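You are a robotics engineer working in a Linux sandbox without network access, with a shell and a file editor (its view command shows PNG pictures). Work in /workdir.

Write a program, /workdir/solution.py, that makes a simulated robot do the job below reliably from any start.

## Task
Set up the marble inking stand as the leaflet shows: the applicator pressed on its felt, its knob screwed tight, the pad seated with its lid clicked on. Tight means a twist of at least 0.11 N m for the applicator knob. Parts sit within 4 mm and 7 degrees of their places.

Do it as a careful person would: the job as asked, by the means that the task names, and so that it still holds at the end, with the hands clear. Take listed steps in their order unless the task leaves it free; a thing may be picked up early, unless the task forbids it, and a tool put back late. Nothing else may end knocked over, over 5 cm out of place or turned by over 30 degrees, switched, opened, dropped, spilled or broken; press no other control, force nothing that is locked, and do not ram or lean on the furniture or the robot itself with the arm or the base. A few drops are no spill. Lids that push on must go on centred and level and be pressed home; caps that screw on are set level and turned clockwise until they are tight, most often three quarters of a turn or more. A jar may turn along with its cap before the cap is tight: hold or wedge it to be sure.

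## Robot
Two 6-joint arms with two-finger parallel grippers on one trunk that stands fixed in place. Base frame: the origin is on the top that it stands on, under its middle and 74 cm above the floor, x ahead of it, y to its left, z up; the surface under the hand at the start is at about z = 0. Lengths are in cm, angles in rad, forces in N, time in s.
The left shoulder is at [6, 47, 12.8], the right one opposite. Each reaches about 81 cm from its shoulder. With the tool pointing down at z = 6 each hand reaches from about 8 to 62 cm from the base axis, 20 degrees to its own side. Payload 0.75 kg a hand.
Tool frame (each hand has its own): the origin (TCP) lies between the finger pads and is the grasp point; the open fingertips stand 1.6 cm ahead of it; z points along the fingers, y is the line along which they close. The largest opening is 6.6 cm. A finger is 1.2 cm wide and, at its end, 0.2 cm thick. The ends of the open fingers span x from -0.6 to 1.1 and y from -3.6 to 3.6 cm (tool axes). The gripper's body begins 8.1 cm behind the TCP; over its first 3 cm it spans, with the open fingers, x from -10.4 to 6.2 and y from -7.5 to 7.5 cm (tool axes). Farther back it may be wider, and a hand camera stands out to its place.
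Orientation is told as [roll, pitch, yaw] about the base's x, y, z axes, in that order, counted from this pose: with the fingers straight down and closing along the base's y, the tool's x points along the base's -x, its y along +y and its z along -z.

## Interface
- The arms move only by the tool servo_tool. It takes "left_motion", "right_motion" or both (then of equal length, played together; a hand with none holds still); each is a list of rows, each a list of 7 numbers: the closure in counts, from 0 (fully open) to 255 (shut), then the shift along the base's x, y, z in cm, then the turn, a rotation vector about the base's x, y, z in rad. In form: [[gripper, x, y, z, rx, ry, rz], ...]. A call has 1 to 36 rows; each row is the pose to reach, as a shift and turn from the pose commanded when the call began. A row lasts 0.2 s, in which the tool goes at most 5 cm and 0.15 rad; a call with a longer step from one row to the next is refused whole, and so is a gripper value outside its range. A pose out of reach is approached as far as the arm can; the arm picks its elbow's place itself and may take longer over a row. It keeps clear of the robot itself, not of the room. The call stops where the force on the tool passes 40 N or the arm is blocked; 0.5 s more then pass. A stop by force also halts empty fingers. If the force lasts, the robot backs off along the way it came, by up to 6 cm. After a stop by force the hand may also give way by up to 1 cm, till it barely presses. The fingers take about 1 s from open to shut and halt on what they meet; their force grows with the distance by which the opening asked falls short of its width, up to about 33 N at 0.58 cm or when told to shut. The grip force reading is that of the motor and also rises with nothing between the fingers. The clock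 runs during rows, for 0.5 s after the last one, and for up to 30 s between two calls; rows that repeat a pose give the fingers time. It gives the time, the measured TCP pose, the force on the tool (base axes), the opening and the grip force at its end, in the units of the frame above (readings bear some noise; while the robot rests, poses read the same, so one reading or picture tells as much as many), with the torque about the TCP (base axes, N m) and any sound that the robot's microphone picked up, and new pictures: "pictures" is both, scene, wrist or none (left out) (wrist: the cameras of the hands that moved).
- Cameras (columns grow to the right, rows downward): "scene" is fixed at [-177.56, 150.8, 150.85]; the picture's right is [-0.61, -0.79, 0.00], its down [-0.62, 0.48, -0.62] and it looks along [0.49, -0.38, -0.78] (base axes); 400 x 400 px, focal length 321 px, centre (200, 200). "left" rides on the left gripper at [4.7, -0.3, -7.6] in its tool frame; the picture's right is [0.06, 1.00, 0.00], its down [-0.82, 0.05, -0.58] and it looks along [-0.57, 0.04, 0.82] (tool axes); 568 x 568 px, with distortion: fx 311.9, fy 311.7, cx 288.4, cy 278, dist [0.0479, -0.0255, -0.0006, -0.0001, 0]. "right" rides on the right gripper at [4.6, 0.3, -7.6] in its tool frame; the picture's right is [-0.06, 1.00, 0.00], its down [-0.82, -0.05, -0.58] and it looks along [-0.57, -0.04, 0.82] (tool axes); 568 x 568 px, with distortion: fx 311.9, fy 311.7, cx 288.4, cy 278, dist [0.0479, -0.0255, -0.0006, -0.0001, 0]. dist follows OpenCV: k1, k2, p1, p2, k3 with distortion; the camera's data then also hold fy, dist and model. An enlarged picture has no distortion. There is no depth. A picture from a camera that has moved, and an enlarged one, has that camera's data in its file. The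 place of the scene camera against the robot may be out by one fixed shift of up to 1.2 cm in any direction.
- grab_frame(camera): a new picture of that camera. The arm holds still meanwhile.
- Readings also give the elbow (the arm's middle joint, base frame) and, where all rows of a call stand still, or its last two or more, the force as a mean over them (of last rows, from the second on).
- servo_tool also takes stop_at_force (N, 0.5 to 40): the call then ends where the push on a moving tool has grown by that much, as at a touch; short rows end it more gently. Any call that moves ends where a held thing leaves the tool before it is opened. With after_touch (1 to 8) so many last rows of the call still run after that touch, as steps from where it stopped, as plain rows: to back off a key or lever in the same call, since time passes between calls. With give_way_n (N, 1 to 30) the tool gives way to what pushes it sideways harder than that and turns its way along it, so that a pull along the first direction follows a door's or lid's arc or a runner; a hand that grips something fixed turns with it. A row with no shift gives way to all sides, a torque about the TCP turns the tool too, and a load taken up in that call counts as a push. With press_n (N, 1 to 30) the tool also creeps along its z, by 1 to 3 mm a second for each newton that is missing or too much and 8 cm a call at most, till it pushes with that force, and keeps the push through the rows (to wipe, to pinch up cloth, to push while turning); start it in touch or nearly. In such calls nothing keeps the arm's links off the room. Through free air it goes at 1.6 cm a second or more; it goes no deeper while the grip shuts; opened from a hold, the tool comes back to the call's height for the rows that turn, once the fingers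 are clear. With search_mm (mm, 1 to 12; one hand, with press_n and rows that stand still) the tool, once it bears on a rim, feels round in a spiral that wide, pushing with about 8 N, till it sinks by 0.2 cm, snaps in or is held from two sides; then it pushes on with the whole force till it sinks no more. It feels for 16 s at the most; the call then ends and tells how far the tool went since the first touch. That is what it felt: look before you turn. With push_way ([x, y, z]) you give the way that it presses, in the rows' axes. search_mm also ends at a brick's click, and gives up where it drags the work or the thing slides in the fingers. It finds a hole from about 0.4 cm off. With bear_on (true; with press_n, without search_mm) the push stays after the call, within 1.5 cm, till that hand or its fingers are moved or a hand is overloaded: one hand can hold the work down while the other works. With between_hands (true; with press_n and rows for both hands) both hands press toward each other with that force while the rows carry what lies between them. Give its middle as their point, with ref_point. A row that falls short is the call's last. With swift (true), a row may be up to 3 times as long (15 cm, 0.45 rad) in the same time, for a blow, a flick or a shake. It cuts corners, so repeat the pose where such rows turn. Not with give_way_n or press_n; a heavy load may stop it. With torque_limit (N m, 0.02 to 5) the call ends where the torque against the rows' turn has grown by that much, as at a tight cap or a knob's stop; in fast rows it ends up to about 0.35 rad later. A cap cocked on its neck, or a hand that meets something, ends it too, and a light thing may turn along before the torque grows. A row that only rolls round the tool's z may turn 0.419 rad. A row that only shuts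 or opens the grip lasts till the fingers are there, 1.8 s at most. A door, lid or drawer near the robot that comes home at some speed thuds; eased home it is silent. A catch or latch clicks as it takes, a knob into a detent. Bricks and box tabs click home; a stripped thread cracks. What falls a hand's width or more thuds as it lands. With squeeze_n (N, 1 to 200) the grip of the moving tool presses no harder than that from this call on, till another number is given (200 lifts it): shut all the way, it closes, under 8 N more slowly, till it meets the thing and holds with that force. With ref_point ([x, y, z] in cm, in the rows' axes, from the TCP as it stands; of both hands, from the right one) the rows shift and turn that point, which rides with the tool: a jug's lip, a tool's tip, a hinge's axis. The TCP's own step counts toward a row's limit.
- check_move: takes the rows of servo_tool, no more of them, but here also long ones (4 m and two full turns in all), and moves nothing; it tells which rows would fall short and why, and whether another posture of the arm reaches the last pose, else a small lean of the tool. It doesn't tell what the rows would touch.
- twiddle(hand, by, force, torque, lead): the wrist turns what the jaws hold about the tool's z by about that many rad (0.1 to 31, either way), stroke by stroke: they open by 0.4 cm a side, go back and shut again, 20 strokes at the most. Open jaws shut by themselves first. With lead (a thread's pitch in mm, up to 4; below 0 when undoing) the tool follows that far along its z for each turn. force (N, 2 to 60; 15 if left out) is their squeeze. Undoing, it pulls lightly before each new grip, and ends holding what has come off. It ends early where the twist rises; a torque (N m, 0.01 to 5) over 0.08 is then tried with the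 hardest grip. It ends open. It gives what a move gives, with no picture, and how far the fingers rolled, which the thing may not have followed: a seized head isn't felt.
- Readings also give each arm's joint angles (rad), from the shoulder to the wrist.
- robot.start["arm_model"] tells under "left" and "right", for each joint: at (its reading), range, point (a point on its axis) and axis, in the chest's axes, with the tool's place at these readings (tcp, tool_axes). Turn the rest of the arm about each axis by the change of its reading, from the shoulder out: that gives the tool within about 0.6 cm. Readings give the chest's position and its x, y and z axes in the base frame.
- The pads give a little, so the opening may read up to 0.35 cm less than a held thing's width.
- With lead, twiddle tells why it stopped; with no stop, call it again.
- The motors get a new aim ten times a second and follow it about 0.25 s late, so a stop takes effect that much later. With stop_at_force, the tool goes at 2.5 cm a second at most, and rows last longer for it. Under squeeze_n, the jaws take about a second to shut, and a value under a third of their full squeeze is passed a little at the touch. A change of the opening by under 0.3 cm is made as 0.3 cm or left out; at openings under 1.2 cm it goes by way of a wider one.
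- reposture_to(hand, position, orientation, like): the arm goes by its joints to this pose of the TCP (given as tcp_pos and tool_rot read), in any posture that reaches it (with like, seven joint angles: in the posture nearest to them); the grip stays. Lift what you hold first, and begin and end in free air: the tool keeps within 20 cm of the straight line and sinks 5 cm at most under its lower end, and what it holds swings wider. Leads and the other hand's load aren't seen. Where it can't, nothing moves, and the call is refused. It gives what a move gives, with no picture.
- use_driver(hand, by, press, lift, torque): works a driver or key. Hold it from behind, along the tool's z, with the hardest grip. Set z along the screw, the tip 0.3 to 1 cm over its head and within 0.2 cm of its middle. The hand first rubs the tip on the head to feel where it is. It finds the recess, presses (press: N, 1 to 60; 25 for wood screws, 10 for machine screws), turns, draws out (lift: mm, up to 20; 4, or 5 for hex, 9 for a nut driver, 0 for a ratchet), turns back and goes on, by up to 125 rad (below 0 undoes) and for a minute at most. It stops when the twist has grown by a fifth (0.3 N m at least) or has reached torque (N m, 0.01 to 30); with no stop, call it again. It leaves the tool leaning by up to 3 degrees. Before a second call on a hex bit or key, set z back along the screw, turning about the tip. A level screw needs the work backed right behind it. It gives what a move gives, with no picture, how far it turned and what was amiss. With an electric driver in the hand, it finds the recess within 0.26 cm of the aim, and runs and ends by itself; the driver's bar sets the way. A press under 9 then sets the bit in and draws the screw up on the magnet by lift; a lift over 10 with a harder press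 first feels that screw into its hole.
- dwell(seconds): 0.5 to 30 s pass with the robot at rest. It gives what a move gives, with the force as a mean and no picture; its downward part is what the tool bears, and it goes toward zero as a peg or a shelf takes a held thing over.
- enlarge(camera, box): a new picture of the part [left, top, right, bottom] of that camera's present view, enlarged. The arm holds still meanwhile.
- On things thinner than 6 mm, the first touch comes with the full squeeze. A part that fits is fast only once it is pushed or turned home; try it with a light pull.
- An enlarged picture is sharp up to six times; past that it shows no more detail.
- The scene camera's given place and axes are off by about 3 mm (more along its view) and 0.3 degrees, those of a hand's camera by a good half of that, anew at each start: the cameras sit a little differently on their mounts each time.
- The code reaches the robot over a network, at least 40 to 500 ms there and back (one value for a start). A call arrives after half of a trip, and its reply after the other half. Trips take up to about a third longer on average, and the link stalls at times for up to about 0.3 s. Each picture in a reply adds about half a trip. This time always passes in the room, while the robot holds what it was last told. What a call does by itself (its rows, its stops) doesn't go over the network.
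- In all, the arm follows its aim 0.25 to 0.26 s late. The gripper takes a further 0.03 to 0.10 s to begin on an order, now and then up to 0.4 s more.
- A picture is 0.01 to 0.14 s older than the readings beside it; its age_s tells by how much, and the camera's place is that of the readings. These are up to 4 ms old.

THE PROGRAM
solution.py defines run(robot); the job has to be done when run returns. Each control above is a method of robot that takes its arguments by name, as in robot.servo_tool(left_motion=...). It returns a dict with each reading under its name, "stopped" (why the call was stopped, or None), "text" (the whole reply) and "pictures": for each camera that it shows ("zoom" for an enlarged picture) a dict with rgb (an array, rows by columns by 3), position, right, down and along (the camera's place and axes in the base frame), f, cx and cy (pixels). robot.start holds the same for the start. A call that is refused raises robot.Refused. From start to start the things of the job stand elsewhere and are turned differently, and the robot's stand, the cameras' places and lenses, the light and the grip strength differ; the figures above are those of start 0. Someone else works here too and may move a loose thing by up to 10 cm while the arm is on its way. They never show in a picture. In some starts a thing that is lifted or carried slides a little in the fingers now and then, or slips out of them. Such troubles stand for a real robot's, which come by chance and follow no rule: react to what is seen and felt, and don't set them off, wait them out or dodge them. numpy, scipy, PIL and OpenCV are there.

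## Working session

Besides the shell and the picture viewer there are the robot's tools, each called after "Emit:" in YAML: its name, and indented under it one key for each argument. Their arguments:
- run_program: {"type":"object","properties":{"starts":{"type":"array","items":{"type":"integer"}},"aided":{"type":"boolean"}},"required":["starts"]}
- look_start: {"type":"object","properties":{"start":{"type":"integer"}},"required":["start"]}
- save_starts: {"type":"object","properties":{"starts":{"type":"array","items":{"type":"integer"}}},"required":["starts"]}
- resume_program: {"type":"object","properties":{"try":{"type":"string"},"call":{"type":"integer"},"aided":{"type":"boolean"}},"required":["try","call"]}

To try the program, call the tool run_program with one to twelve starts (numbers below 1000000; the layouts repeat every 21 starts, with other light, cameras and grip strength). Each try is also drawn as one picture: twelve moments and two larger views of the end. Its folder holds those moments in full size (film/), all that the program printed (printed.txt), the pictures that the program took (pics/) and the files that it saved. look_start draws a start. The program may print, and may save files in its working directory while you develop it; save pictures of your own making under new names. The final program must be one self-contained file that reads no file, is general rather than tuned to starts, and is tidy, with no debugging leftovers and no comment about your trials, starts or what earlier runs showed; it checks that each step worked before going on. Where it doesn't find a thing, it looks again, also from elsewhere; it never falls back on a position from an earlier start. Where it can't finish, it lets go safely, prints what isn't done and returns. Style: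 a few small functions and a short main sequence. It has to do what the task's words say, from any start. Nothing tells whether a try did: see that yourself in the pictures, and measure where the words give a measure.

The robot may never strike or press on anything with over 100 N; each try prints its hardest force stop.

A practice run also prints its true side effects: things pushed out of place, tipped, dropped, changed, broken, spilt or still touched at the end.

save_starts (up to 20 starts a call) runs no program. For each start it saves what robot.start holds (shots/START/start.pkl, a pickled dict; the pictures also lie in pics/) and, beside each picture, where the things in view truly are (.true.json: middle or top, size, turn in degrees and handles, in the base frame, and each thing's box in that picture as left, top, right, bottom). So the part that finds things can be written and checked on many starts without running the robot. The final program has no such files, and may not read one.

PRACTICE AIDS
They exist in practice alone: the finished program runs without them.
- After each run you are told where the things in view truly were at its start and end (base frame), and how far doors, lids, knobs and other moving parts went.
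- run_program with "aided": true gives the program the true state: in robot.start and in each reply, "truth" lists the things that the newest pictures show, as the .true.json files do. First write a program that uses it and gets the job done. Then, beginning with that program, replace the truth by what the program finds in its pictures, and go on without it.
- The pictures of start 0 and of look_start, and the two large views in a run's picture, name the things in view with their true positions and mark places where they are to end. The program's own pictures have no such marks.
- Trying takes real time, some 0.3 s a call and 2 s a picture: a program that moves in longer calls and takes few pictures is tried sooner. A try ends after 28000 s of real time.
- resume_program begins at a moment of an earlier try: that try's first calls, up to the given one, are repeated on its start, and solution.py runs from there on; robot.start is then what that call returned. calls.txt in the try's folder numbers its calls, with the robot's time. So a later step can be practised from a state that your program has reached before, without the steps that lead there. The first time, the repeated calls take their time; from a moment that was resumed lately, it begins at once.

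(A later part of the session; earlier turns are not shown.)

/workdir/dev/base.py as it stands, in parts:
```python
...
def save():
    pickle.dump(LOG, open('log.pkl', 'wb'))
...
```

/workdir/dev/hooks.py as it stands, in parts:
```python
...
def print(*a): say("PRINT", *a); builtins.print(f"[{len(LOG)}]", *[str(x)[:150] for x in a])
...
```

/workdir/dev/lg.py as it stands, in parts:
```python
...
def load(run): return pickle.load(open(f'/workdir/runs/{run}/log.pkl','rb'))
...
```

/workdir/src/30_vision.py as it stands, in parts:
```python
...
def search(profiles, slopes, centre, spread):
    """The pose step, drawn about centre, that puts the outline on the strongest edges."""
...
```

Emit:
run_program:
  starts: [20,575,576,577,578,579,580,581,582,583,584,585]
  aided: false

```text
start 20: the program ran to its end; ended at 837 s after 358 calls; force stops 0; side effects: none; picture: runs/093_start20/film.png
truly, at the start (base frame, cm): marble inking stand middle [20.3, -2.7, 1.1], turned 177.0 degrees; applicator block middle [3.5, 32.9, 1.5], turned -106.0 degrees; small solvent pad middle [2.0, -26.3, 2.0], turned 71.0 degrees; craft foil roll middle [68.0, -53.0, 7.5], turned 90.0 degrees; applicator parts board middle [17.8, 25.7, 0.8], turned -86.0 degrees; blank tag carton middle [67.0, 48.0, 3.0], turned -98.0 degrees; solvent pad board middle [9.5, -25.9, 0.4], turned -98.0 degrees
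truly, at the end (base frame, cm): marble inking stand middle [20.3, -2.7, 1.1], turned 177.0 degrees; applicator block middle [25.0, -2.9, 3.2], turned 175.0 degrees; small solvent pad middle [16.7, -2.5, 2.6], turned -3.0 degrees; applicator knob middle [25.0, -2.9, 5.7], turned -148.0 degrees; solvent pad lid middle [16.7, -2.5, 3.5], turned -3.0 degrees; solvent pad board middle [9.5, -25.9, 0.4], turned -98.0 degrees; applicator parts board middle [17.8, 25.7, 0.8], turned -86.0 degrees
block: the block has moved
knob: tightened to 0.16 N m
The inking stand is set up.

start 575: the program ran to its end; ended at 719 s after 337 calls; force stops 0; side effects: none; picture: runs/093_start575/film.png
truly, at the start (base frame, cm): marble inking stand middle [18.8, 4.7, 1.1], turned -14.0 degrees; white blending felt middle [10.0, 20.8, 1.8], turned -78.0 degrees; applicator block middle [17.3, 26.2, 2.3], turned -62.0 degrees; small solvent pad middle [17.2, -18.1, 2.0], turned 56.0 degrees; applicator knob middle [12.9, 32.6, 2.2], turned 178.0 degrees; solvent pad lid middle [4.2, -18.6, 1.1], turned 132.0 degrees; craft foil roll middle [68.0, -53.0, 7.5], turned 90.0 degrees; applicator parts board middle [13.2, 26.1, 0.8], turned -78.0 degrees; solvent pad board middle [18.1, -19.1, 0.4], turned -59.0 degrees
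truly, at the end (base frame, cm): marble inking stand middle [18.8, 4.7, 1.1], turned -14.0 degrees; applicator block middle [14.3, 5.8, 3.2], turned -16.0 degrees; small solvent pad middle [22.2, 3.8, 2.6], turned 166.0 degrees; applicator knob middle [14.3, 5.8, 5.7], turned -54.0 degrees; solvent pad lid middle [22.2, 3.8, 3.5], turned 166.0 degrees; applicator parts board middle [13.2, 26.1, 0.8], turned -78.0 degrees; solvent pad board middle [18.1, -19.1, 0.4], turned -59.0 degrees
knob: tightened to 0.19 N m
The inking stand is set up.

start 576: the program ran to its end; ended at 757 s after 320 calls; force stops 0; side effects: none; picture: runs/093_start576/film.png
truly, at the start (base frame, cm): marble inking stand middle [16.7, 1.9, 1.1], turned -49.0 degrees; white blending felt middle [20.8, -20.1, 1.8], turned 83.0 degrees; applicator block middle [24.1, -29.8, 2.3], turned 11.0 degrees; small solvent pad middle [26.8, 27.1, 2.0], turned 158.0 degrees; solvent pad lid middle [26.9, 16.0, 1.5], turned -1.0 degrees; applicator parts board middle [16.1, -24.1, 0.8], turned 83.0 degrees; solvent pad board middle [18.3, 23.3, 0.4], turned 90.0 degrees
truly, at the end (base frame, cm): marble inking stand middle [16.8, 1.9, 1.1], turned -49.0 degrees; applicator block middle [13.7, 5.4, 3.2], turned 129.0 degrees; small solvent pad middle [19.2, -0.8, 2.6], turned 131.0 degrees; applicator knob middle [13.7, 5.4, 5.7], turned 169.0 degrees; solvent pad lid middle [19.2, -0.8, 3.5], turned -49.0 degrees; applicator parts board middle [16.1, -24.1, 0.8], turned 83.0 degrees; solvent pad board middle [18.3, 23.3, 0.4], turned 90.0 degrees; inking leaflet middle [-19.3, -1.4, 13.3], turned 86.0 degrees
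knob: tightened to 0.16 N m
The inking stand is set up.

start 577: the program ran to its end; ended at 712 s after 320 calls; force stops 0; side effects: none; picture: runs/093_start577/film.png
truly, at the start (base frame, cm): marble inking stand middle [19.9, 3.1, 1.1], turned -143.0 degrees; applicator block middle [6.6, 23.8, 1.9], turned 46.0 degrees; small solvent pad middle [4.5, -15.2, 1.6], turned -167.0 degrees; solvent pad lid middle [21.8, -21.7, 1.5], turned -145.0 degrees; inking leaflet middle [47.0, -8.7, 13.3], turned -106.0 degrees; applicator parts board middle [18.3, 25.1, 0.8], turned -89.0 degrees; solvent pad board middle [14.8, -27.1, 0.4], turned -104.0 degrees
truly, at the end (base frame, cm): marble inking stand middle [19.9, 3.0, 1.1], turned -143.0 degrees; applicator block middle [23.7, 5.9, 3.2], turned 35.0 degrees; small solvent pad middle [17.1, 0.9, 2.6], turned 37.0 degrees; applicator knob middle [23.7, 5.9, 5.7], turned 137.0 degrees; solvent pad lid middle [17.1, 0.9, 3.5], turned -143.0 degrees; solvent pad board middle [14.8, -27.1, 0.4], turned -104.0 degrees; applicator parts board middle [18.3, 25.3, 0.8], turned -89.0 degrees
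knob: tightened to 0.18 N m
The inking stand is set up.

start 578: the program ran to its end; ended at 866 s after 353 calls; force stops 0; side effects: none; picture: runs/093_start578/film.png
truly, at the start (base frame, cm): marble inking stand middle [18.8, 0.4, 1.1], turned 41.0 degrees; applicator block middle [2.6, 22.4, 1.5], turned -76.0 degrees; small solvent pad middle [13.7, -24.1, 2.0], turned 113.0 degrees; solvent pad lid middle [27.7, -20.6, 0.7], turned -25.0 degrees; craft foil roll middle [68.0, -53.0, 7.5], turned 90.0 degrees; solvent pad board middle [10.4, -24.9, 0.4], turned -86.0 degrees; inking leaflet middle [45.2, -5.4, 13.3], turned -94.0 degrees; applicator parts board middle [16.6, 22.3, 0.8], turned -85.0 degrees; blank tag carton middle [67.0, 48.0, 3.0], turned -98.0 degrees
truly, at the end (base frame, cm): marble inking stand middle [18.8, 0.4, 1.1], turned 41.0 degrees; white blending felt middle [15.2, -2.5, 1.6], turned 40.0 degrees; applicator block middle [15.3, -2.7, 3.2], turned 40.0 degrees; small solvent pad middle [21.5, 2.7, 2.6], turned -139.0 degrees; applicator knob middle [15.3, -2.7, 5.7], turned -94.0 degrees; solvent pad lid middle [21.5, 2.7, 3.5], turned 41.0 degrees; solvent pad board middle [10.4, -24.9, 0.4], turned -86.0 degrees; applicator parts board middle [16.6, 22.3, 0.8], turned -85.0 degrees
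knob: tightened to 0.18 N m
The inking stand is set up.

start 579: the program ran to its end; ended at 681 s after 311 calls; force stops 0; side effects: none; picture: runs/093_start579/film.png
truly, at the start (base frame, cm): marble inking stand middle [16.8, -2.8, 1.1], turned -90.0 degrees; applicator block middle [22.9, 12.6, 1.5], turned -151.0 degrees; small solvent pad middle [21.9, -20.2, 1.2], turned 151.0 degrees; solvent pad lid middle [-3.3, -21.9, 1.5], turned -19.0 degrees; craft foil roll middle [63.0, -58.0, 7.5], turned 90.0 degrees; blank tag carton middle [62.0, 43.0, 3.0], turned -98.0 degrees; applicator parts board middle [7.8, 19.9, 0.8], turned -95.0 degrees; inking leaflet middle [43.5, -4.7, 13.3], turned -99.0 degrees
truly, at the end (base frame, cm): marble inking stand middle [16.9, -2.7, 1.1], turned -90.0 degrees; white blending felt middle [16.9, 2.1, 1.6], turned -92.0 degrees; applicator block middle [16.9, 2.0, 3.2], turned -92.0 degrees; small solvent pad middle [16.8, -6.4, 2.6], turned 90.0 degrees; applicator knob middle [16.9, 2.0, 5.7], turned -85.0 degrees; solvent pad lid middle [16.8, -6.4, 3.5], turned -90.0 degrees; applicator parts board middle [7.8, 19.9, 0.8], turned -95.0 degrees; solvent pad board middle [4.3, -26.6, 0.4], turned -92.0 degrees
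knob: the knob has moved
knob: tightened to 0.17 N m
The inking stand is set up.

start 580: the program ran to its end; ended at 679 s after 314 calls; force stops 0; side effects: none; picture: runs/093_start580/film.png
truly, at the start (base frame, cm): marble inking stand middle [20.8, 3.2, 1.1], turned -145.0 degrees; applicator block middle [27.8, 26.3, 2.3], turned -62.0 degrees; small solvent pad middle [2.0, -28.2, 2.0], turned -117.0 degrees; solvent pad lid middle [20.6, -15.8, 1.2], turned -178.0 degrees; craft foil roll middle [68.0, -53.0, 7.5], turned 90.0 degrees; applicator parts board middle [19.4, 24.7, 0.8], turned -87.0 degrees; inking leaflet middle [48.4, 5.7, 13.3], turned -108.0 degrees; solvent pad board middle [9.4, -23.7, 0.4], turned -112.0 degrees
truly, at the end (base frame, cm): marble inking stand middle [20.8, 3.2, 1.1], turned -145.0 degrees; applicator block middle [24.7, 5.9, 3.2], turned -147.0 degrees; small solvent pad middle [17.9, 1.3, 2.6], turned -145.0 degrees; applicator knob middle [24.7, 5.9, 5.7], turned -135.0 degrees; solvent pad lid middle [17.9, 1.3, 3.5], turned -145.0 degrees; solvent pad board middle [9.4, -23.7, 0.4], turned -112.0 degrees; applicator parts board middle [19.4, 24.7, 0.8], turned -87.0 degrees
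knob: tightened to 0.19 N m
pad: the right arm was stopped: stopped in row 16 (right hand): the held thing left the tool; the commanded pose is now the measured one
The inking stand is set up.

start 581: the program ran to its end; ended at 696 s after 304 calls; force stops 0; side effects: none; picture: runs/093_start581/film.png
truly, at the start (base frame, cm): marble inking stand middle [20.2, -1.1, 1.1], turned 3.0 degrees; applicator block middle [21.2, 17.3, 2.3], turned -122.0 degrees; applicator knob middle [20.6, 27.0, 2.2], turned -57.0 degrees; solvent pad lid middle [2.1, -18.8, 1.1], turned 116.0 degrees; craft foil roll middle [68.0, -53.0, 7.5], turned 90.0 degrees; applicator parts board middle [14.8, 25.4, 0.8], turned -86.0 degrees; inking leaflet middle [49.2, 11.6, 13.3], turned -93.0 degrees; solvent pad board middle [13.6, -23.8, 0.4], turned -100.0 degrees
truly, at the end (base frame, cm): marble inking stand middle [20.2, -1.1, 1.1], turned 3.0 degrees; white blending felt middle [15.5, -1.2, 1.6], turned 1.0 degrees; applicator block middle [15.6, -1.3, 3.2], turned 1.0 degrees; applicator knob middle [15.6, -1.3, 5.7], turned 151.0 degrees; solvent pad lid middle [23.7, -1.0, 3.5], turned -177.0 degrees; solvent pad board middle [13.6, -23.8, 0.4], turned -100.0 degrees; applicator parts board middle [14.8, 25.4, 0.8], turned -86.0 degrees
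knob: the knob has moved
knob: tightened to 0.18 N m
The inking stand is set up.

start 582: the program ran to its end; ended at 1122 s after 481 calls; force stops 0; side effects: none; picture: runs/093_start582/film.png
truly, at the start (base frame, cm): marble inking stand middle [23.7, 0.4, 1.1], turned 84.0 degrees; applicator block middle [2.3, 22.2, 1.9], turned -17.0 degrees; applicator knob middle [18.3, 33.1, 2.2], turned 138.0 degrees; solvent pad lid middle [23.9, -17.4, 1.3], turned -176.0 degrees; inking leaflet middle [46.2, 7.5, 13.3], turned -87.0 degrees; applicator parts board middle [15.1, 24.2, 0.8], turned -111.0 degrees; solvent pad board middle [14.3, -24.7, 0.4], turned -112.0 degrees
truly, at the end (base frame, cm): marble inking stand middle [23.7, 0.4, 1.1], turned 84.0 degrees; applicator block middle [23.2, -4.2, 3.2], turned 82.0 degrees; small solvent pad middle [24.1, 4.1, 2.6], turned -96.0 degrees; applicator knob middle [23.2, -4.2, 5.7], turned -103.0 degrees; solvent pad lid middle [24.1, 4.1, 3.5], turned -96.0 degrees; applicator parts board middle [15.1, 24.2, 0.8], turned -111.0 degrees; solvent pad board middle [14.3, -24.7, 0.4], turned -112.0 degrees
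block: the block has moved
block: the left arm has no room there
knob: tightened to 0.19 N m
The inking stand is set up.

start 583: the program ran to its end; ended at 786 s after 332 calls; force stops 0; side effects: none; picture: runs/093_start583/film.png
truly, at the start (base frame, cm): marble inking stand middle [22.3, -1.0, 1.1], turned 42.0 degrees; applicator block middle [12.4, 13.9, 2.0], turned 121.0 degrees; small solvent pad middle [2.4, -28.2, 1.2], turned -9.0 degrees; solvent pad lid middle [27.0, -19.0, 1.5], turned 28.0 degrees; inking leaflet middle [48.4, -4.6, 13.3], turned -79.0 degrees; solvent pad board middle [18.4, -23.9, 0.4], turned -96.0 degrees; applicator parts board middle [10.5, 25.9, 0.8], turned -96.0 degrees; blank tag carton middle [67.0, 48.0, 3.0], turned -98.0 degrees
truly, at the end (base frame, cm): marble inking stand middle [22.3, -1.0, 1.1], turned 42.0 degrees; applicator block middle [18.8, -4.1, 3.2], turned -140.0 degrees; small solvent pad middle [24.9, 1.5, 2.6], turned 42.0 degrees; applicator knob middle [18.8, -4.1, 5.7], turned 130.0 degrees; solvent pad lid middle [24.9, 1.5, 3.5], turned 42.0 degrees; applicator parts board middle [10.5, 25.9, 0.8], turned -96.0 degrees; solvent pad board middle [18.4, -23.9, 0.4], turned -96.0 degrees
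knob: the left arm was stopped: stopped in row 4 (left hand): the held thing left the tool; the commanded pose is now the measured one
knob: the knob is not to be found
knob: tightened to 0.22 N m
The inking stand is set up.

start 584: the program ran to its end; ended at 680 s after 295 calls; force stops 0; side effects: none; picture: runs/093_start584/film.png
truly, at the start (base frame, cm): marble inking stand middle [18.3, -0.7, 1.1], turned -120.0 degrees; applicator block middle [4.2, 13.2, 1.5], turned -72.0 degrees; small solvent pad middle [3.9, -19.1, 1.7], turned 17.0 degrees; applicator knob middle [19.4, 27.2, 2.2], turned 121.0 degrees; solvent pad lid middle [20.6, -24.3, 1.5], turned -103.0 degrees; craft foil roll middle [68.0, -53.0, 7.5], turned 90.0 degrees; applicator parts board middle [15.0, 26.5, 0.8], turned -90.0 degrees; solvent pad board middle [14.4, -23.6, 0.4], turned -97.0 degrees
truly, at the end (base frame, cm): marble inking stand middle [18.3, -0.8, 1.1], turned -120.0 degrees; applicator block middle [20.6, 3.3, 3.2], turned 58.0 degrees; small solvent pad middle [16.4, -3.8, 2.6], turned -120.0 degrees; applicator knob middle [20.6, 3.3, 5.7], turned -127.0 degrees; solvent pad lid middle [16.4, -3.8, 3.5], turned -120.0 degrees; solvent pad board middle [14.4, -23.6, 0.4], turned -97.0 degrees; applicator parts board middle [15.0, 26.5, 0.8], turned -90.0 degrees
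knob: tightened to 0.17 N m
The inking stand is set up.

start 585: the program ran to its end; ended at 761 s after 378 calls; force stops 0; side effects: none; picture: runs/093_start585/film.png
truly, at the start (base frame, cm): marble inking stand middle [18.8, 0.0, 1.1], turned 41.0 degrees; applicator block middle [1.5, 26.0, 1.5], turned 71.0 degrees; small solvent pad middle [10.6, -19.6, 2.0], turned 18.0 degrees; solvent pad lid middle [28.1, -15.6, 0.7], turned 131.0 degrees; craft foil roll middle [68.0, -53.0, 7.5], turned 90.0 degrees; applicator parts board middle [18.7, 26.4, 0.8], turned -92.0 degrees; solvent pad board middle [17.8, -24.8, 0.4], turned -62.0 degrees; blank tag carton middle [67.0, 48.0, 3.0], turned -98.0 degrees
truly, at the end (base frame, cm): marble inking stand middle [18.8, 0.0, 1.1], turned 41.0 degrees; white blending felt middle [15.1, -3.0, 1.6], turned 40.0 degrees; applicator block middle [15.3, -3.0, 3.2], turned -141.0 degrees; small solvent pad middle [21.5, 2.5, 2.6], turned -139.0 degrees; applicator knob middle [15.3, -3.0, 5.7], turned -75.0 degrees; solvent pad lid middle [21.5, 2.5, 3.5], turned -139.0 degrees; applicator parts board middle [18.7, 26.4, 0.8], turned -92.0 degrees; solvent pad board middle [17.8, -24.8, 0.4], turned -62.0 degrees
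knob: tightened to 0.17 N m
The inking stand is set up.
```

```bash
cd /workdir; ls runs/093_start20 runs/093_start20/pics | head -16 | tr '\n' ' '; ls runs/093_start20/pics | wc -l; python3 - <<'E'
import math,numpy as np
# start: stand, block, knob, lid, pad, felt  (x, y, z, yaw) from the end reports
D={20:[(20.3,-2.7,177),(25.0,-2.9,175),(25.0,-2.9),(16.7,-2.5,-3),(16.7,-2.5,-3),None],
575:[(18.8,4.7,-14),(14.3,5.8,-16),(14.3,5.8),(22.2,3.8,166),(22.2,3.8,166),None],
576:[(16.8,1.9,-49),(13.7,5.4,129),(13.7,5.4),(19.2,-0.8,-49),(19.2,-0.8,131),None],
577:[(19.9,3.0,-143),(23.7,5.9,35),(23.7,5.9),(17.1,0.9,-143),(17.1,0.9,37),None],
578:[(18.8,0.4,41),(15.3,-2.7,40),(15.3,-2.7),(21.5,2.7,41),(21.5,2.7,-139),(15.2,-2.5,40)],
579:[(16.9,-2.7,-90),(16.9,2.0,-92),(16.9,2.0),(16.8,-6.4,-90),(16.8,-6.4,90),(16.9,2.1,-92)],
580:[(20.8,3.2,-145),(24.7,5.9,-147),(24.7,5.9),(17.9,1.3,-145),(17.9,1.3,-145),None],
581:[(20.2,-1.1,3),(15.6,-1.3,1),(15.6,-1.3),(23.7,-1.0,-177),None,(15.5,-1.2,1)],
582:[(23.7,0.4,84),(23.2,-4.2,82),(23.2,-4.2),(24.1,4.1,-96),(24.1,4.1,-96),None],
583:[(22.3,-1.0,42),(18.8,-4.1,-140),(18.8,-4.1),(24.9,1.5,42),(24.9,1.5,42),None],
584:[(18.3,-0.8,-120),(20.6,3.3,58),(20.6,3.3),(16.4,-3.8,-120),(16.4,-3.8,-120),None],
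585:[(18.8,0.0,41),(15.3,-3.0,-141),(15.3,-3.0),(21.5,2.5,-139),(21.5,2.5,-139),(15.1,-3.0,40)]}
for k,(s,*P) in D.items():
    a=math.radians(s[2]); out=[]
    for n,p,x in zip('bklpf',P,(-4.7,-4.7,3.6,3.6,-4.7)):
        if p: out.append(f"{n} {10*math.hypot(p[0]-s[0]-x*math.cos(a),p[1]-s[1]-x*math.sin(a)):.1f}mm"+(f"/{(p[2]-s[2]+90)%180-90}deg" if len(p)>2 else ''))
    print(k,*out)
E
```

```text
runs/093_start20: calls.txt film film.png pics printed.txt solution.py  runs/093_start20/pics: 000_left.json 000_left.png 000_right.json 000_right.png 000_scene.json 000_scene.png 002_left.json 206
20 b 0.5mm/-2deg k 0.5mm l 0.1mm/0deg p 0.1mm/0deg
575 b 0.7mm/-2deg k 0.7mm l 1.0mm/0deg p 1.0mm/0deg
576 b 0.5mm/-2deg k 0.5mm l 0.4mm/0deg p 0.4mm/0deg
577 b 0.9mm/-2deg k 0.9mm l 1.0mm/0deg p 1.0mm/0deg
578 b 0.5mm/-1deg k 0.5mm l 0.6mm/0deg p 0.6mm/0deg f 1.9mm/-1deg
579 b 0.0mm/-2deg k 0.0mm l 1.4mm/0deg p 1.4mm/0deg f 1.0mm/-2deg
580 b 0.5mm/-2deg k 0.5mm l 1.7mm/0deg p 1.7mm/0deg
581 b 1.0mm/-2deg k 1.0mm l 1.3mm/0deg f 1.5mm/-2deg
582 b 0.7mm/-2deg k 0.7mm l 1.2mm/0deg p 1.2mm/0deg
583 b 0.5mm/-2deg k 0.5mm l 1.2mm/0deg p 1.2mm/0deg
584 b 0.6mm/-2deg k 0.6mm l 1.5mm/0deg p 1.5mm/0deg
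585 b 1.0mm/-2deg k 1.0mm l 1.4mm/0deg p 1.4mm/0deg f 1.7mm/-1deg
```

```bash
cd /workdir && md5sum solution.py old/final_v1.py && wc -l solution.py && ls runs | tail -20 && ls runs/093_start20 | head -30
```

```text
3d6092123f40b1f41ff8e0a69dcda512  solution.py
3d6092123f40b1f41ff8e0a69dcda512  old/final_v1.py
1358 solution.py
092_start567
092_start568
092_start569
092_start570
092_start571
092_start572
092_start573
092_start574
093_start20
093_start575
093_start576
093_start577
093_start578
093_start579
093_start580
093_start581
093_start582
093_start583
093_start584
093_start585
calls.txt
film
film.png
pics
printed.txt
solution.py
```

```bash
cd /workdir && for d in runs/093_start*; do echo "== $d"; cat $d/printed.txt; done
```

```text
== runs/093_start20
block: the block has moved
knob: tightened to 0.16 N m
The inking stand is set up.
== runs/093_start575
knob: tightened to 0.19 N m
The inking stand is set up.
== runs/093_start576
knob: tightened to 0.16 N m
The inking stand is set up.
== runs/093_start577
knob: tightened to 0.18 N m
The inking stand is set up.
== runs/093_start578
knob: tightened to 0.18 N m
The inking stand is set up.
== runs/093_start579
knob: the knob has moved
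knob: tightened to 0.17 N m
The inking stand is set up.
== runs/093_start580
knob: tightened to 0.19 N m
pad: the right arm was stopped: stopped in row 16 (right hand): the held thing left the tool; the commanded pose is now the measured one
The inking stand is set up.
== runs/093_start581
knob: the knob has moved
knob: tightened to 0.18 N m
The inking stand is set up.
== runs/093_start582
block: the block has moved
block: the left arm has no room there
knob: tightened to 0.19 N m
The inking stand is set up.
== runs/093_start583
knob: the left arm was stopped: stopped in row 4 (left hand): the held thing left the tool; the commanded pose is now the measured one
knob: the knob is not to be found
knob: tightened to 0.22 N m
The inking stand is set up.
== runs/093_start584
knob: tightened to 0.17 N m
The inking stand is set up.
== runs/093_start585
knob: tightened to 0.17 N m
The inking stand is set up.
```

View /workdir/runs/093_start583/film.png

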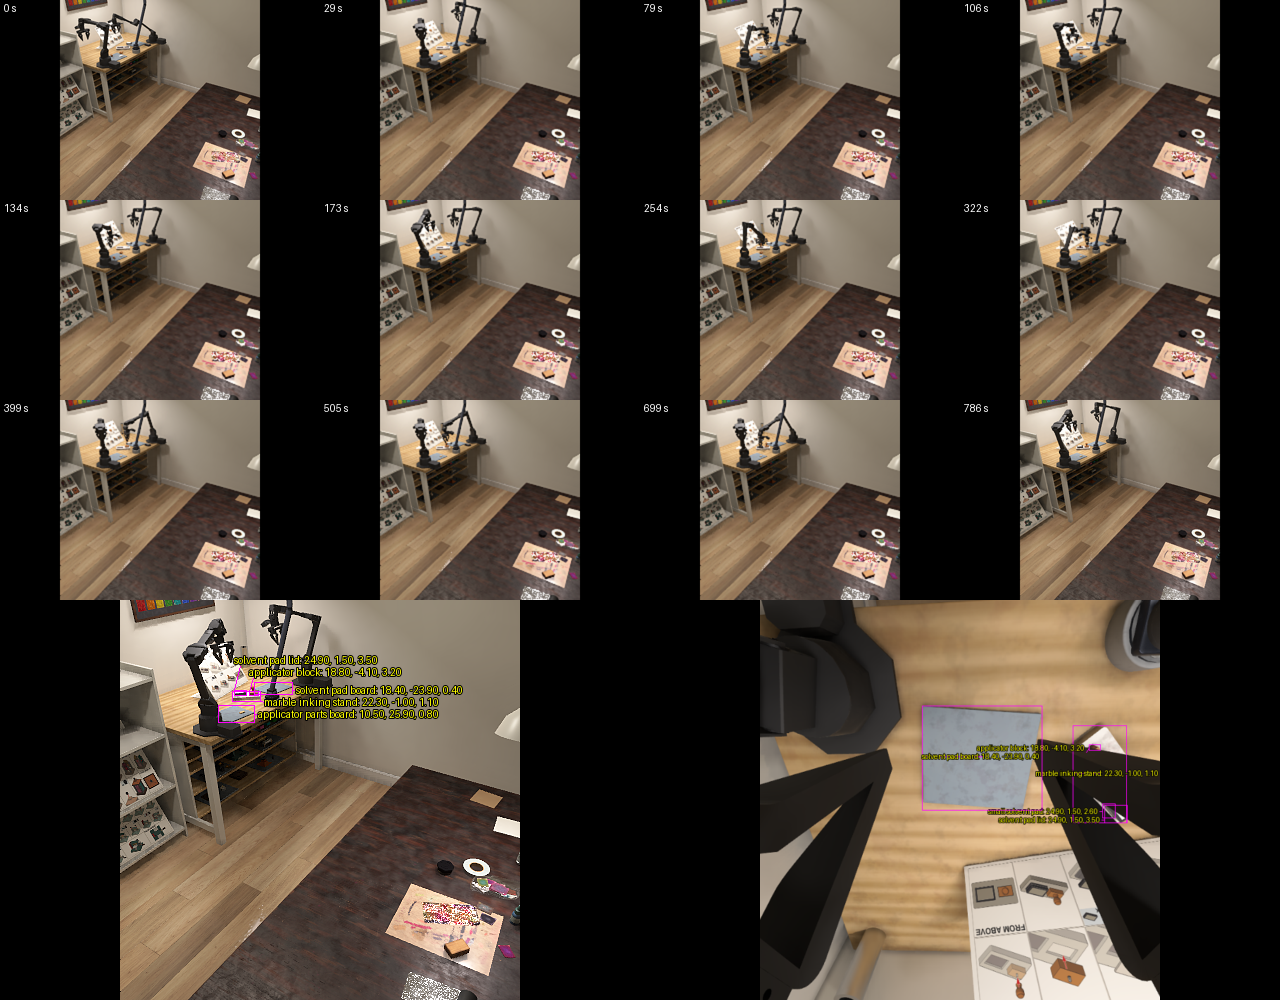

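```bash
cd /workdir && grep -n -i -E "truth|open\(|pickle|start [0-9]|earlier run|trial|debug|imwrite|\.save\(" solution.py; sed -n 1,60p solution.py; echo ...; tail -130 solution.py
```

```text
"""Set up the marble inking stand: felt, applicator block and knob in the small pocket, pad and lid in the large one.

Each thing is found by fitting its outline in a hand camera's picture. The arms read their poses only roughly, so
every grip and every placing is steered by pictures taken close by, and every step is checked before the next.
"""
import math
from contextlib import suppress
from dataclasses import dataclass, field, replace
from itertools import groupby, product

import cv2
import numpy as np
from scipy.ndimage import gaussian_filter, maximum_filter1d
from scipy.spatial.distance import cdist
from scipy.spatial.transform import Rotation

UP = np.array([0.0, 0.0, 1.0])


# ---------------------------------------------------------------- poses (4 x 4, cm and rad)

def shift(x=0.0, y=0.0, z=0.0):
    pose = np.eye(4)
    pose[:3, 3] = x, y, z
    return pose


def turn(x=0.0, y=0.0, z=0.0):
    pose = np.eye(4)
    pose[:3, :3] = Rotation.from_rotvec([x, y, z]).as_matrix()
    return pose


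def offset(step):
    return shift(*step[:3]) @ turn(*step[3:])


def as_step(pose):
    return np.r_[pose[:3, 3], Rotation.from_matrix(pose[:3, :3]).as_rotvec()]


def between(a, b):
    """Pose b in the frame of pose a."""
    return np.linalg.inv(a) @ b


def place(pose, points):
    return np.asarray(points, float) @ pose[:3, :3].T + pose[:3, 3]


def heading(pose):
    return math.atan2(pose[1, 0], pose[0, 0])


def lean(pose):
    return math.acos(np.clip(pose[2, 2], -1, 1))


DOWN = turn(y=math.pi)
HALF_TURN = turn(z=math.pi)
...
        twist = tighten(hand, friction) if hand.reading["stopped"] or hand.twist - friction > 0.08 else 0
        if twist > 0.85 * TIGHT:
            print(f"knob: tightened to {twist:.2f} N m")
            return
        frictions.append(hand.twist)
        height -= PITCH * stroke / (2 * math.pi)
        hand.grip(KNOB.size[1] + 1.7)
    raise Trouble("the knob does not get tight")


def stud_is_bare(bench, hand):
    """Whether the steel stud shows on the seated block."""
    seat = HANDLING[KNOB].seat
    picture = look_over(bench, hand, (hand.stand @ seat)[:3, 3], np.arange(8) * math.pi / 4, 14)
    track_stand(bench, hand, picture)
    colours = picture.inside(place(hand.stand @ seat, turned((0.6, 0.2), (0.6, 1.05))))
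    return not colours.size or np.percentile(colours @ STEEL, 90) > 0.2


def work_onto_stud(bench, hand, seat):
    """Twist the knob to and fro until it has sunk onto the stud, steering it back to the middle each time."""
    for slack in (0, 0.03, 0.06, 0.09, 0.12, 0.15):
        hand.move(hand.aim @ turn(z=0.6), shift(z=-0.1) @ hand.aim)
        miss = miss_of(bench, hand, seat)
        if miss[2] < HANDLING[KNOB].sunk + slack and np.linalg.norm(miss[:2]) < 0.24 + slack:
            return
        hand.move(shift(*-(hand.stand @ seat)[:3, :2] @ miss[:2]) @ hand.aim)
    raise Trouble("the knob would not go onto the stud")


def put_knob_on(bench, hand):
    """Set the upright knob on the stud, with the wrist rolled back for the first stroke."""
    seat, pose = HANDLING[KNOB].seat, stand_knob_up(bench, hand, KNOB)
    bench.seated.pop(KNOB, None)
    upright = hand.stand @ shift(*between(hand.stand, pose)[:3, 3])
    seize(bench, hand, KNOB, upright, [top_grasp(k * math.pi / 4) for k in range(8)])
    lift(hand)
    start = between(hand.stand, rolled(hand, tool_at(hand, seat), free_roll(hand)[0]) @ hand.held)
    on_thread = seat @ shift(z=THREAD) @ turn(z=heading(start))
    insert(bench, hand, on_thread)
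    work_onto_stud(bench, hand, on_thread)
    hand.load = None


def fit_knob(bench, hand, shape):
    """Put the knob on the block and screw it tight; after trouble, first see what still sits where."""
    seat = HANDLING[shape].seat
    if bench.troubles and seat_taken(bench, hand, bench.view, BLOCK) is None:
        fit_flat(bench, hand, BLOCK_UNDER_KNOB)
    if not bench.troubles or stud_is_bare(bench, hand):
        put_knob_on(bench, hand)
    if shape not in bench.seated or not np.allclose(bench.seated[shape][:2], seat[:2]):
        bench.seated[shape] = seat @ shift(z=THREAD)
    bench.known[shape] = hand.stand @ seat
    screw(bench, hand)
    press(bench, hand, shape)
    hand.release(HANDLING[shape].parting)
    bench.seated[shape] = seat
    inspect(bench, hand, BLOCK)


# ---------------------------------------------------------------- the job

STEPS = [(FELT, fit_felt, "the felt laid in the small pocket"),
         (KNOB, stand_knob_up, "the knob stood up ready"),
         (BLOCK, fit_flat, "the applicator pressed on its felt"),
         (KNOB, fit_knob, "the knob screwed tight"),
         (PAD, fit_flat, "the pad seated in the large pocket"),
         (LID, fit_flat, "the lid clicked on")]
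ATTEMPTS = 8


def let_go(bench, hand):
    """After trouble: put back what the hand still holds, or note where it was lost, and draw the hand back."""
    hand.ease_off()
    if hand.load and hand.holds:
        tool = bench.known[hand.load] @ np.linalg.inv(hand.held)
        carry(bench, hand, shift(z=SWOOP + 2) @ tool)
        for height in (3, 2, 1, 0.2):
            if hand.push < 2 * TOUCH:
                hand.move(shift(z=height) @ tool)
    elif hand.load:
        bench.known[hand.load] = shift(*hand.pose[:2, 3], 1) @ turn(z=heading(hand.pose))
    hand.release()


def stretch(bench, hand, shape):
    """How far a hand has to reach for a part and its seat; the knob's seat and a way round the trunk count more."""
    part, seat = bench.known[shape][:2, 3], (bench.known[STAND] @ HANDLING[shape].seat)[:2, 3]
    behind_trunk = part[0] < 10 and part[1] * hand.side < 0
    distances = np.linalg.norm([part, seat] - shoulder(hand.side)[:2], axis=1)
    return max(distances + [20 * behind_trunk, 4 * (shape is KNOB)])


def persist(robot, bench, shape, step):
    """Do one step with the nearer hand, trying again after trouble; tells whether it got done."""
    lost = not bench.known
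    for bench.troubles in range(ATTEMPTS):
        try:
            for hand in bench.hands:
                if hand.closure:
                    let_go(bench, hand)
            if lost:
                survey(bench)
            hand, other = sorted(bench.hands, key=lambda either: stretch(bench, either, shape))
            if not np.allclose(other.aim, other.rest, atol=0.01):
                other.travel(other.rest)
            if hand.stand is None or bench.troubles:
                study_stand(bench, hand)
            step(bench, hand, shape)
            return True
        except (Trouble, robot.Refused) as trouble:
            print(f"{shape.name}: {trouble}")
            lost = isinstance(trouble, Lost) or not bench.known
    return False


def run(robot):
    bench, undone = Bench(robot), list(STEPS)
    while undone and persist(robot, bench, *undone[0][:2]):
        undone.pop(0)
    for hand in bench.hands:
        with suppress(Trouble, robot.Refused):
            if hand.closure:
                let_go(bench, hand)
        with suppress(Trouble, robot.Refused):
            if hand.closure:
                hand.release()
            hand.travel(high_view(hand, *SURVEY_VIEWS[-1]))
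    print("Not done: " + ", ".join(text for *_, text in undone) if undone else "The inking stand is set up.")
```

```bash
cd /workdir && python3 - <<'E'
import glob,re,os
from PIL import Image, ImageDraw
ds=sorted(glob.glob('runs/093_start*'),key=lambda s:int(s.split('start')[1]))
W=400
M=Image.new('RGB',(4*W,3*W))
for i,d in enumerate(ds):
    ps=sorted([p for p in glob.glob(d+'/pics/*.png') if re.search(r'_(left|right)\.png$',p)],key=lambda p:int(os.path.basename(p).split('_')[0]))
    im=Image.open(ps[-1]).convert('RGB').resize((W,W),Image.LANCZOS)
    ImageDraw.Draw(im).text((4,4),d.split('_')[1]+' '+os.path.basename(ps[-1]),fill=(255,255,0))
    M.paste(im,((i%4)*W,(i//4)*W))
M.save('/tmp/final_montage.png')
E
```

```text
(no output)
```

View /tmp/final_montage.png

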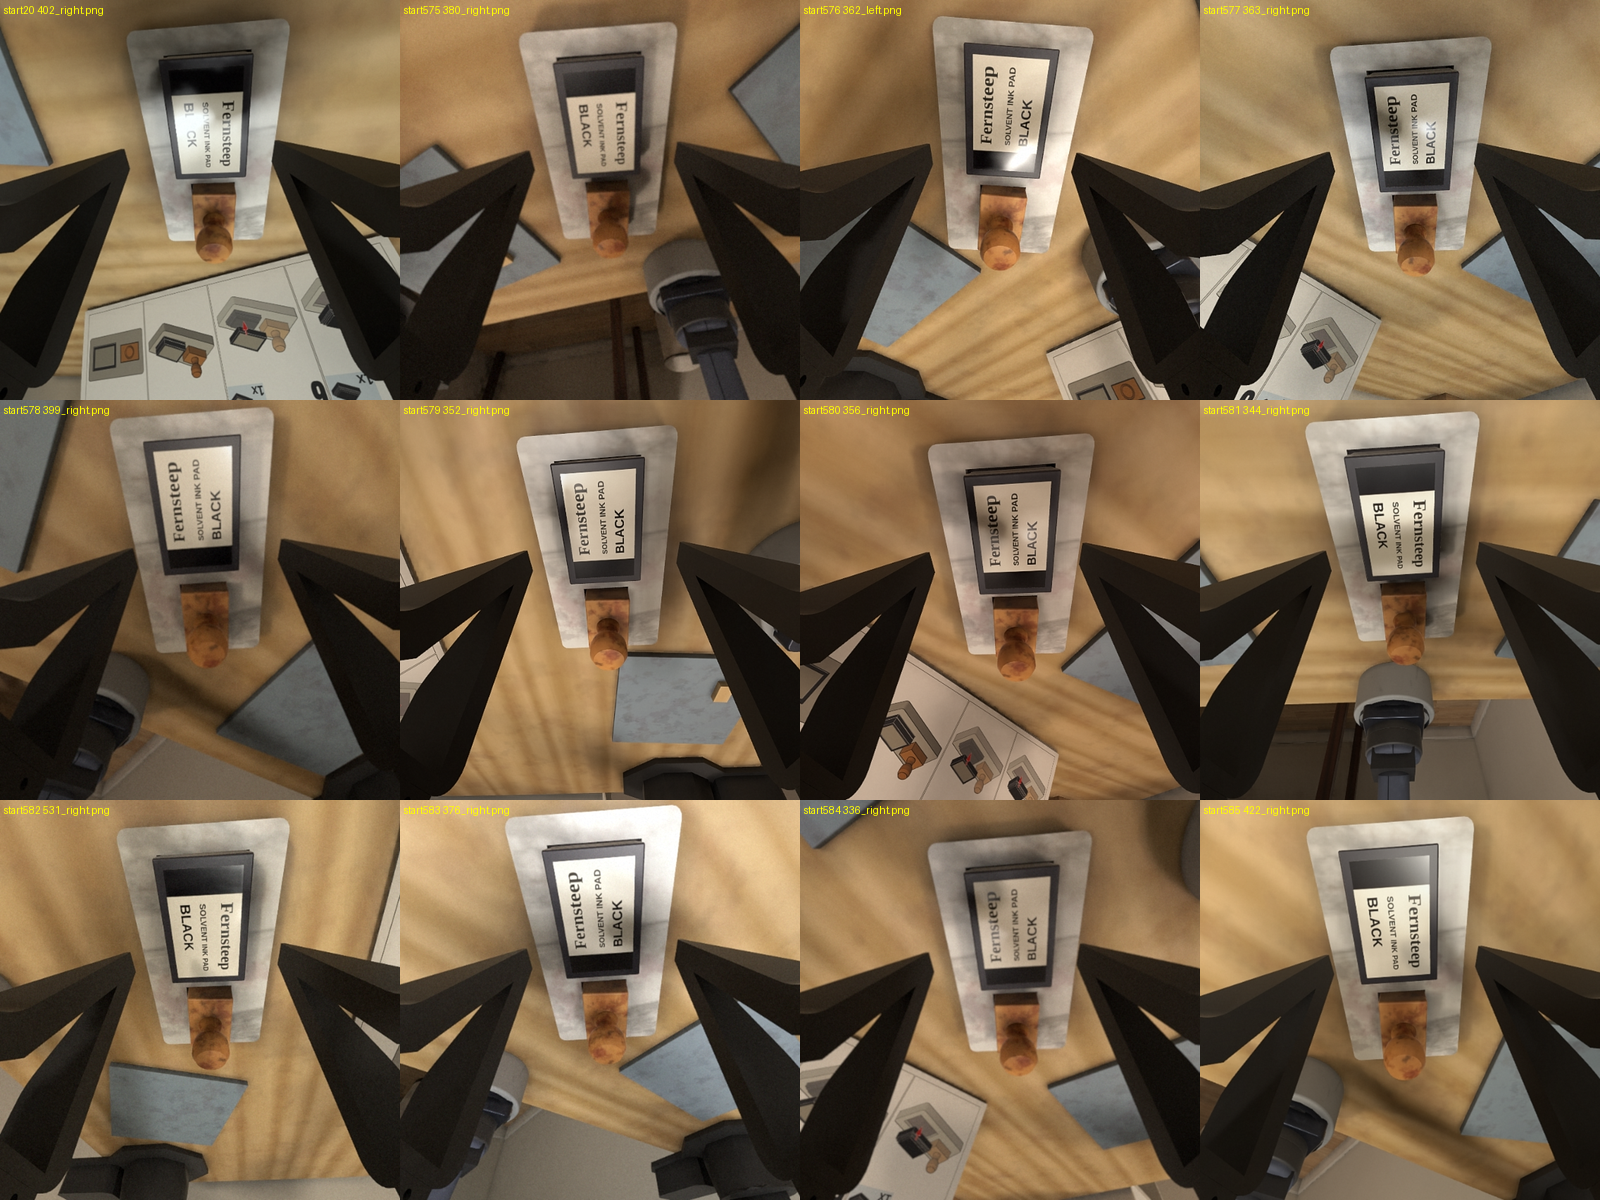

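```bash
cd /workdir && ls; ls shots | head -30; python3 - <<'E'
import glob,json
vals={}
for p in sorted(glob.glob('shots/*/pics/*.true.json')):
    j=json.load(open(p))
    items=j if isinstance(j,list) else j.get('things',j)
    if p.startswith('shots/0/'): print(p, json.dumps(j)[:2500])
E
ls *.md notes* dev 2>/dev/null | head -80
```

```text
dev
old
pics
runs
shots
solution.py
src
start0
0
1
10
11
12
13
14
15
16
17
18
19
2
3
4
5
6
7
8
9
shots/0/pics/000_left.true.json {"time_s": 0.0, "things": [{"name": "marble inking stand", "centre": [20.6, 0.4, 1.1], "size": [17.6, 9.6, 2.1], "yaw": 18.0, "tilt": 0, "foot_top_z": [0.0, 2.1], "box": [-5, -9, -2, 2]}, {"name": "applicator block", "centre": [27.2, 25.8, 2.3], "size": [5.6, 3.6, 3.0], "yaw": -1.0, "tilt": 0, "foot_top_z": [0.8, 3.8], "box": [177, -11, 225, 78]}, {"name": "small solvent pad", "centre": [26.5, -38.2, 1.2], "size": [7.6, 5.2, 2.3], "yaw": 126.0, "tilt": 0, "foot_top_z": [0.0, 2.3]}, {"name": "solvent pad lid", "centre": [1.1, -17.6, 0.7], "size": [7.6, 5.2, 1.3], "yaw": -177.0, "tilt": 0, "foot_top_z": [0.0, 1.3]}, {"name": "craft foil roll", "centre": [68.0, -53.0, 7.5], "size": [6.2, 5.9, 15.0], "yaw": 90.0, "tilt": 0, "foot_top_z": [0.0, 15.0]}, {"name": "applicator parts board", "centre": [20.0, 24.1, 0.8], "size": [20.0, 18.0, 1.6], "yaw": -76.0, "tilt": 0, "foot_top_z": [0.0, 1.6], "box": [77, -19, 315, 68]}, {"name": "solvent pad board", "centre": [17.3, -23.3, 0.4], "size": [20.0, 18.0, 0.8], "yaw": -76.0, "tilt": 0, "foot_top_z": [0.0, 0.8]}, {"name": "inking leaflet", "centre": [48.8, 6.3, 13.3], "size": [42.0, 19.3, 26.5], "yaw": -76.0, "tilt": 0, "foot_top_z": [0.0, 26.5], "box": [-8, 116, 227, 436]}]}
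shots/0/pics/000_right.true.json {"time_s": 0.0, "things": [{"name": "marble inking stand", "centre": [20.6, 0.4, 1.1], "size": [17.6, 9.6, 2.1], "yaw": 18.0, "tilt": 0, "foot_top_z": [0.0, 2.1]}, {"name": "applicator block", "centre": [27.2, 25.8, 2.3], "size": [5.6, 3.6, 3.0], "yaw": -1.0, "tilt": 0, "foot_top_z": [0.8, 3.8]}, {"name": "small solvent pad", "centre": [26.5, -38.2, 1.2], "size": [7.6, 5.2, 2.3], "yaw": 126.0, "tilt": 0, "foot_top_z": [0.0, 2.3]}, {"name": "solvent pad lid", "centre": [1.1, -17.6, 0.7], "size": [7.6, 5.2, 1.3], "yaw": -177.0, "tilt": 0, "foot_top_z": [0.0, 1.3]}, {"name": "craft foil roll", "centre": [68.0, -53.0, 7.5], "size": [6.2, 5.9, 15.0], "yaw": 90.0, "tilt": 0, "foot_top_z": [0.0, 15.0], "box": [203, 356, 277, 521]}, {"name": "applicator parts board", "centre": [20.0, 24.1, 0.8], "size": [20.0, 18.0, 1.6], "yaw": -76.0, "tilt": 0, "foot_top_z": [0.0, 1.6]}, {"name": "solvent pad board", "centre": [17.3, -23.3, 0.4], "size": [20.0, 18.0, 0.8], "yaw": -76.0, "tilt": 0, "foot_top_z": [0.0, 0.8]}, {"name": "inking leaflet", "centre": [48.8, 6.3, 13.3], "size": [42.0, 19.3, 26.5], "yaw": -76.0, "tilt": 0, "foot_top_z": [0.0, 26.5]}]}
shots/0/pics/000_scene.true.json {"time_s": 0.0, "things": [{"name": "marble inking stand", "centre": [20.6, 0.4, 1.1], "size": [17.6, 9.6, 2.1], "yaw": 18.0, "tilt": 0, "foot_top_z": [0.0, 2.1], "box": [186, 74, 209, 88]}, {"name": "applicator block", "centre": [27.2, 25.8, 2.3], "size": [5.6, 3.6, 3.0], "yaw": -1.0, "tilt": 0, "foot_top_z": [0.8, 3.8], "box": [164, 84, 172, 90]}, {"name": "small solvent pad", "centre": [26.5, -38.2, 1.2], "size": [7.6, 5.2, 2.3], "yaw": 126.0, "tilt": 0, "foot_top_z": [0.0, 2.3], "box": [223, 60, 231, 67]}, {"name": "solvent pad lid", "centre": [1.1, -17.6, 0.7], "size":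 [7.6, 5.2, 1.3], "yaw": -177.0, "tilt": 0, "foot_top_z": [0.0, 1.3], "box": [223, 80, 234, 88]}, {"name": "craft foil roll", "centre": [68.0, -53.0, 7.5], "size": [6.2, 5.9, 15.0], "yaw": 90.0, "tilt": 0, "foot_top_z": [0.0, 15.0], "box": [208, 25, 214, 44]}, {"name": "applicator parts board", "centre": [20.0, 24.1, 0.8], "size": [20.0, 18.0, 1.6], "yaw": -76.0, "tilt": 0, "foot_top_z": [0.0, 1.6], "box": [164, 82, 191, 101]}, {"name": "solvent pad board", "centre": [17.3, -23.3, 0.4], "size": [20.0, 18.0, 0.8], "yaw": -76.0, "tilt": 0, "foot_top_z": [0.0, 0.8], "box": [206, 66, 236, 83]}, {"name": "inking leaflet", "centre": [48.8, 6.3, 13.3], "size": [42.0, 19.3, 26.5], "yaw": -76.0, "tilt": 0, "foot_top_z": [0.0, 26.5], "box": [149, 29, 196, 84]}]}

dev:
acc.py
base.py
bench.py
bond.py
bond2.py
bond3.py
bond4.py
bondlab.py
bondlib.py
bondlog.py
bondlog2.py
build.py
chain.py
ds.py
dv.py
ed.py
fake.py
felt_drop.py
feltlog.py
fit0.py
foot.py
hooks.py
inject.py
inject2.py
knob_off.py
leaf.py
lg.py
mont.py
padray.py
probe.py
res_pad.py
seat.py
seat2.py
show.py
slips.py
slow.py
stress.py
summ.py
trk.py
trunk.py
wedge.py
```

```bash
cd /workdir && find . -iname '*leaf*' | head -20; find /tmp -maxdepth 2 -iname '*leaf*' | head
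```

```text
./dev/leaf.pyfind: ‘/tmp/bash_tool_5f0529a4-06b5-4d73-b726-61cda0533000’: Permission denied
```

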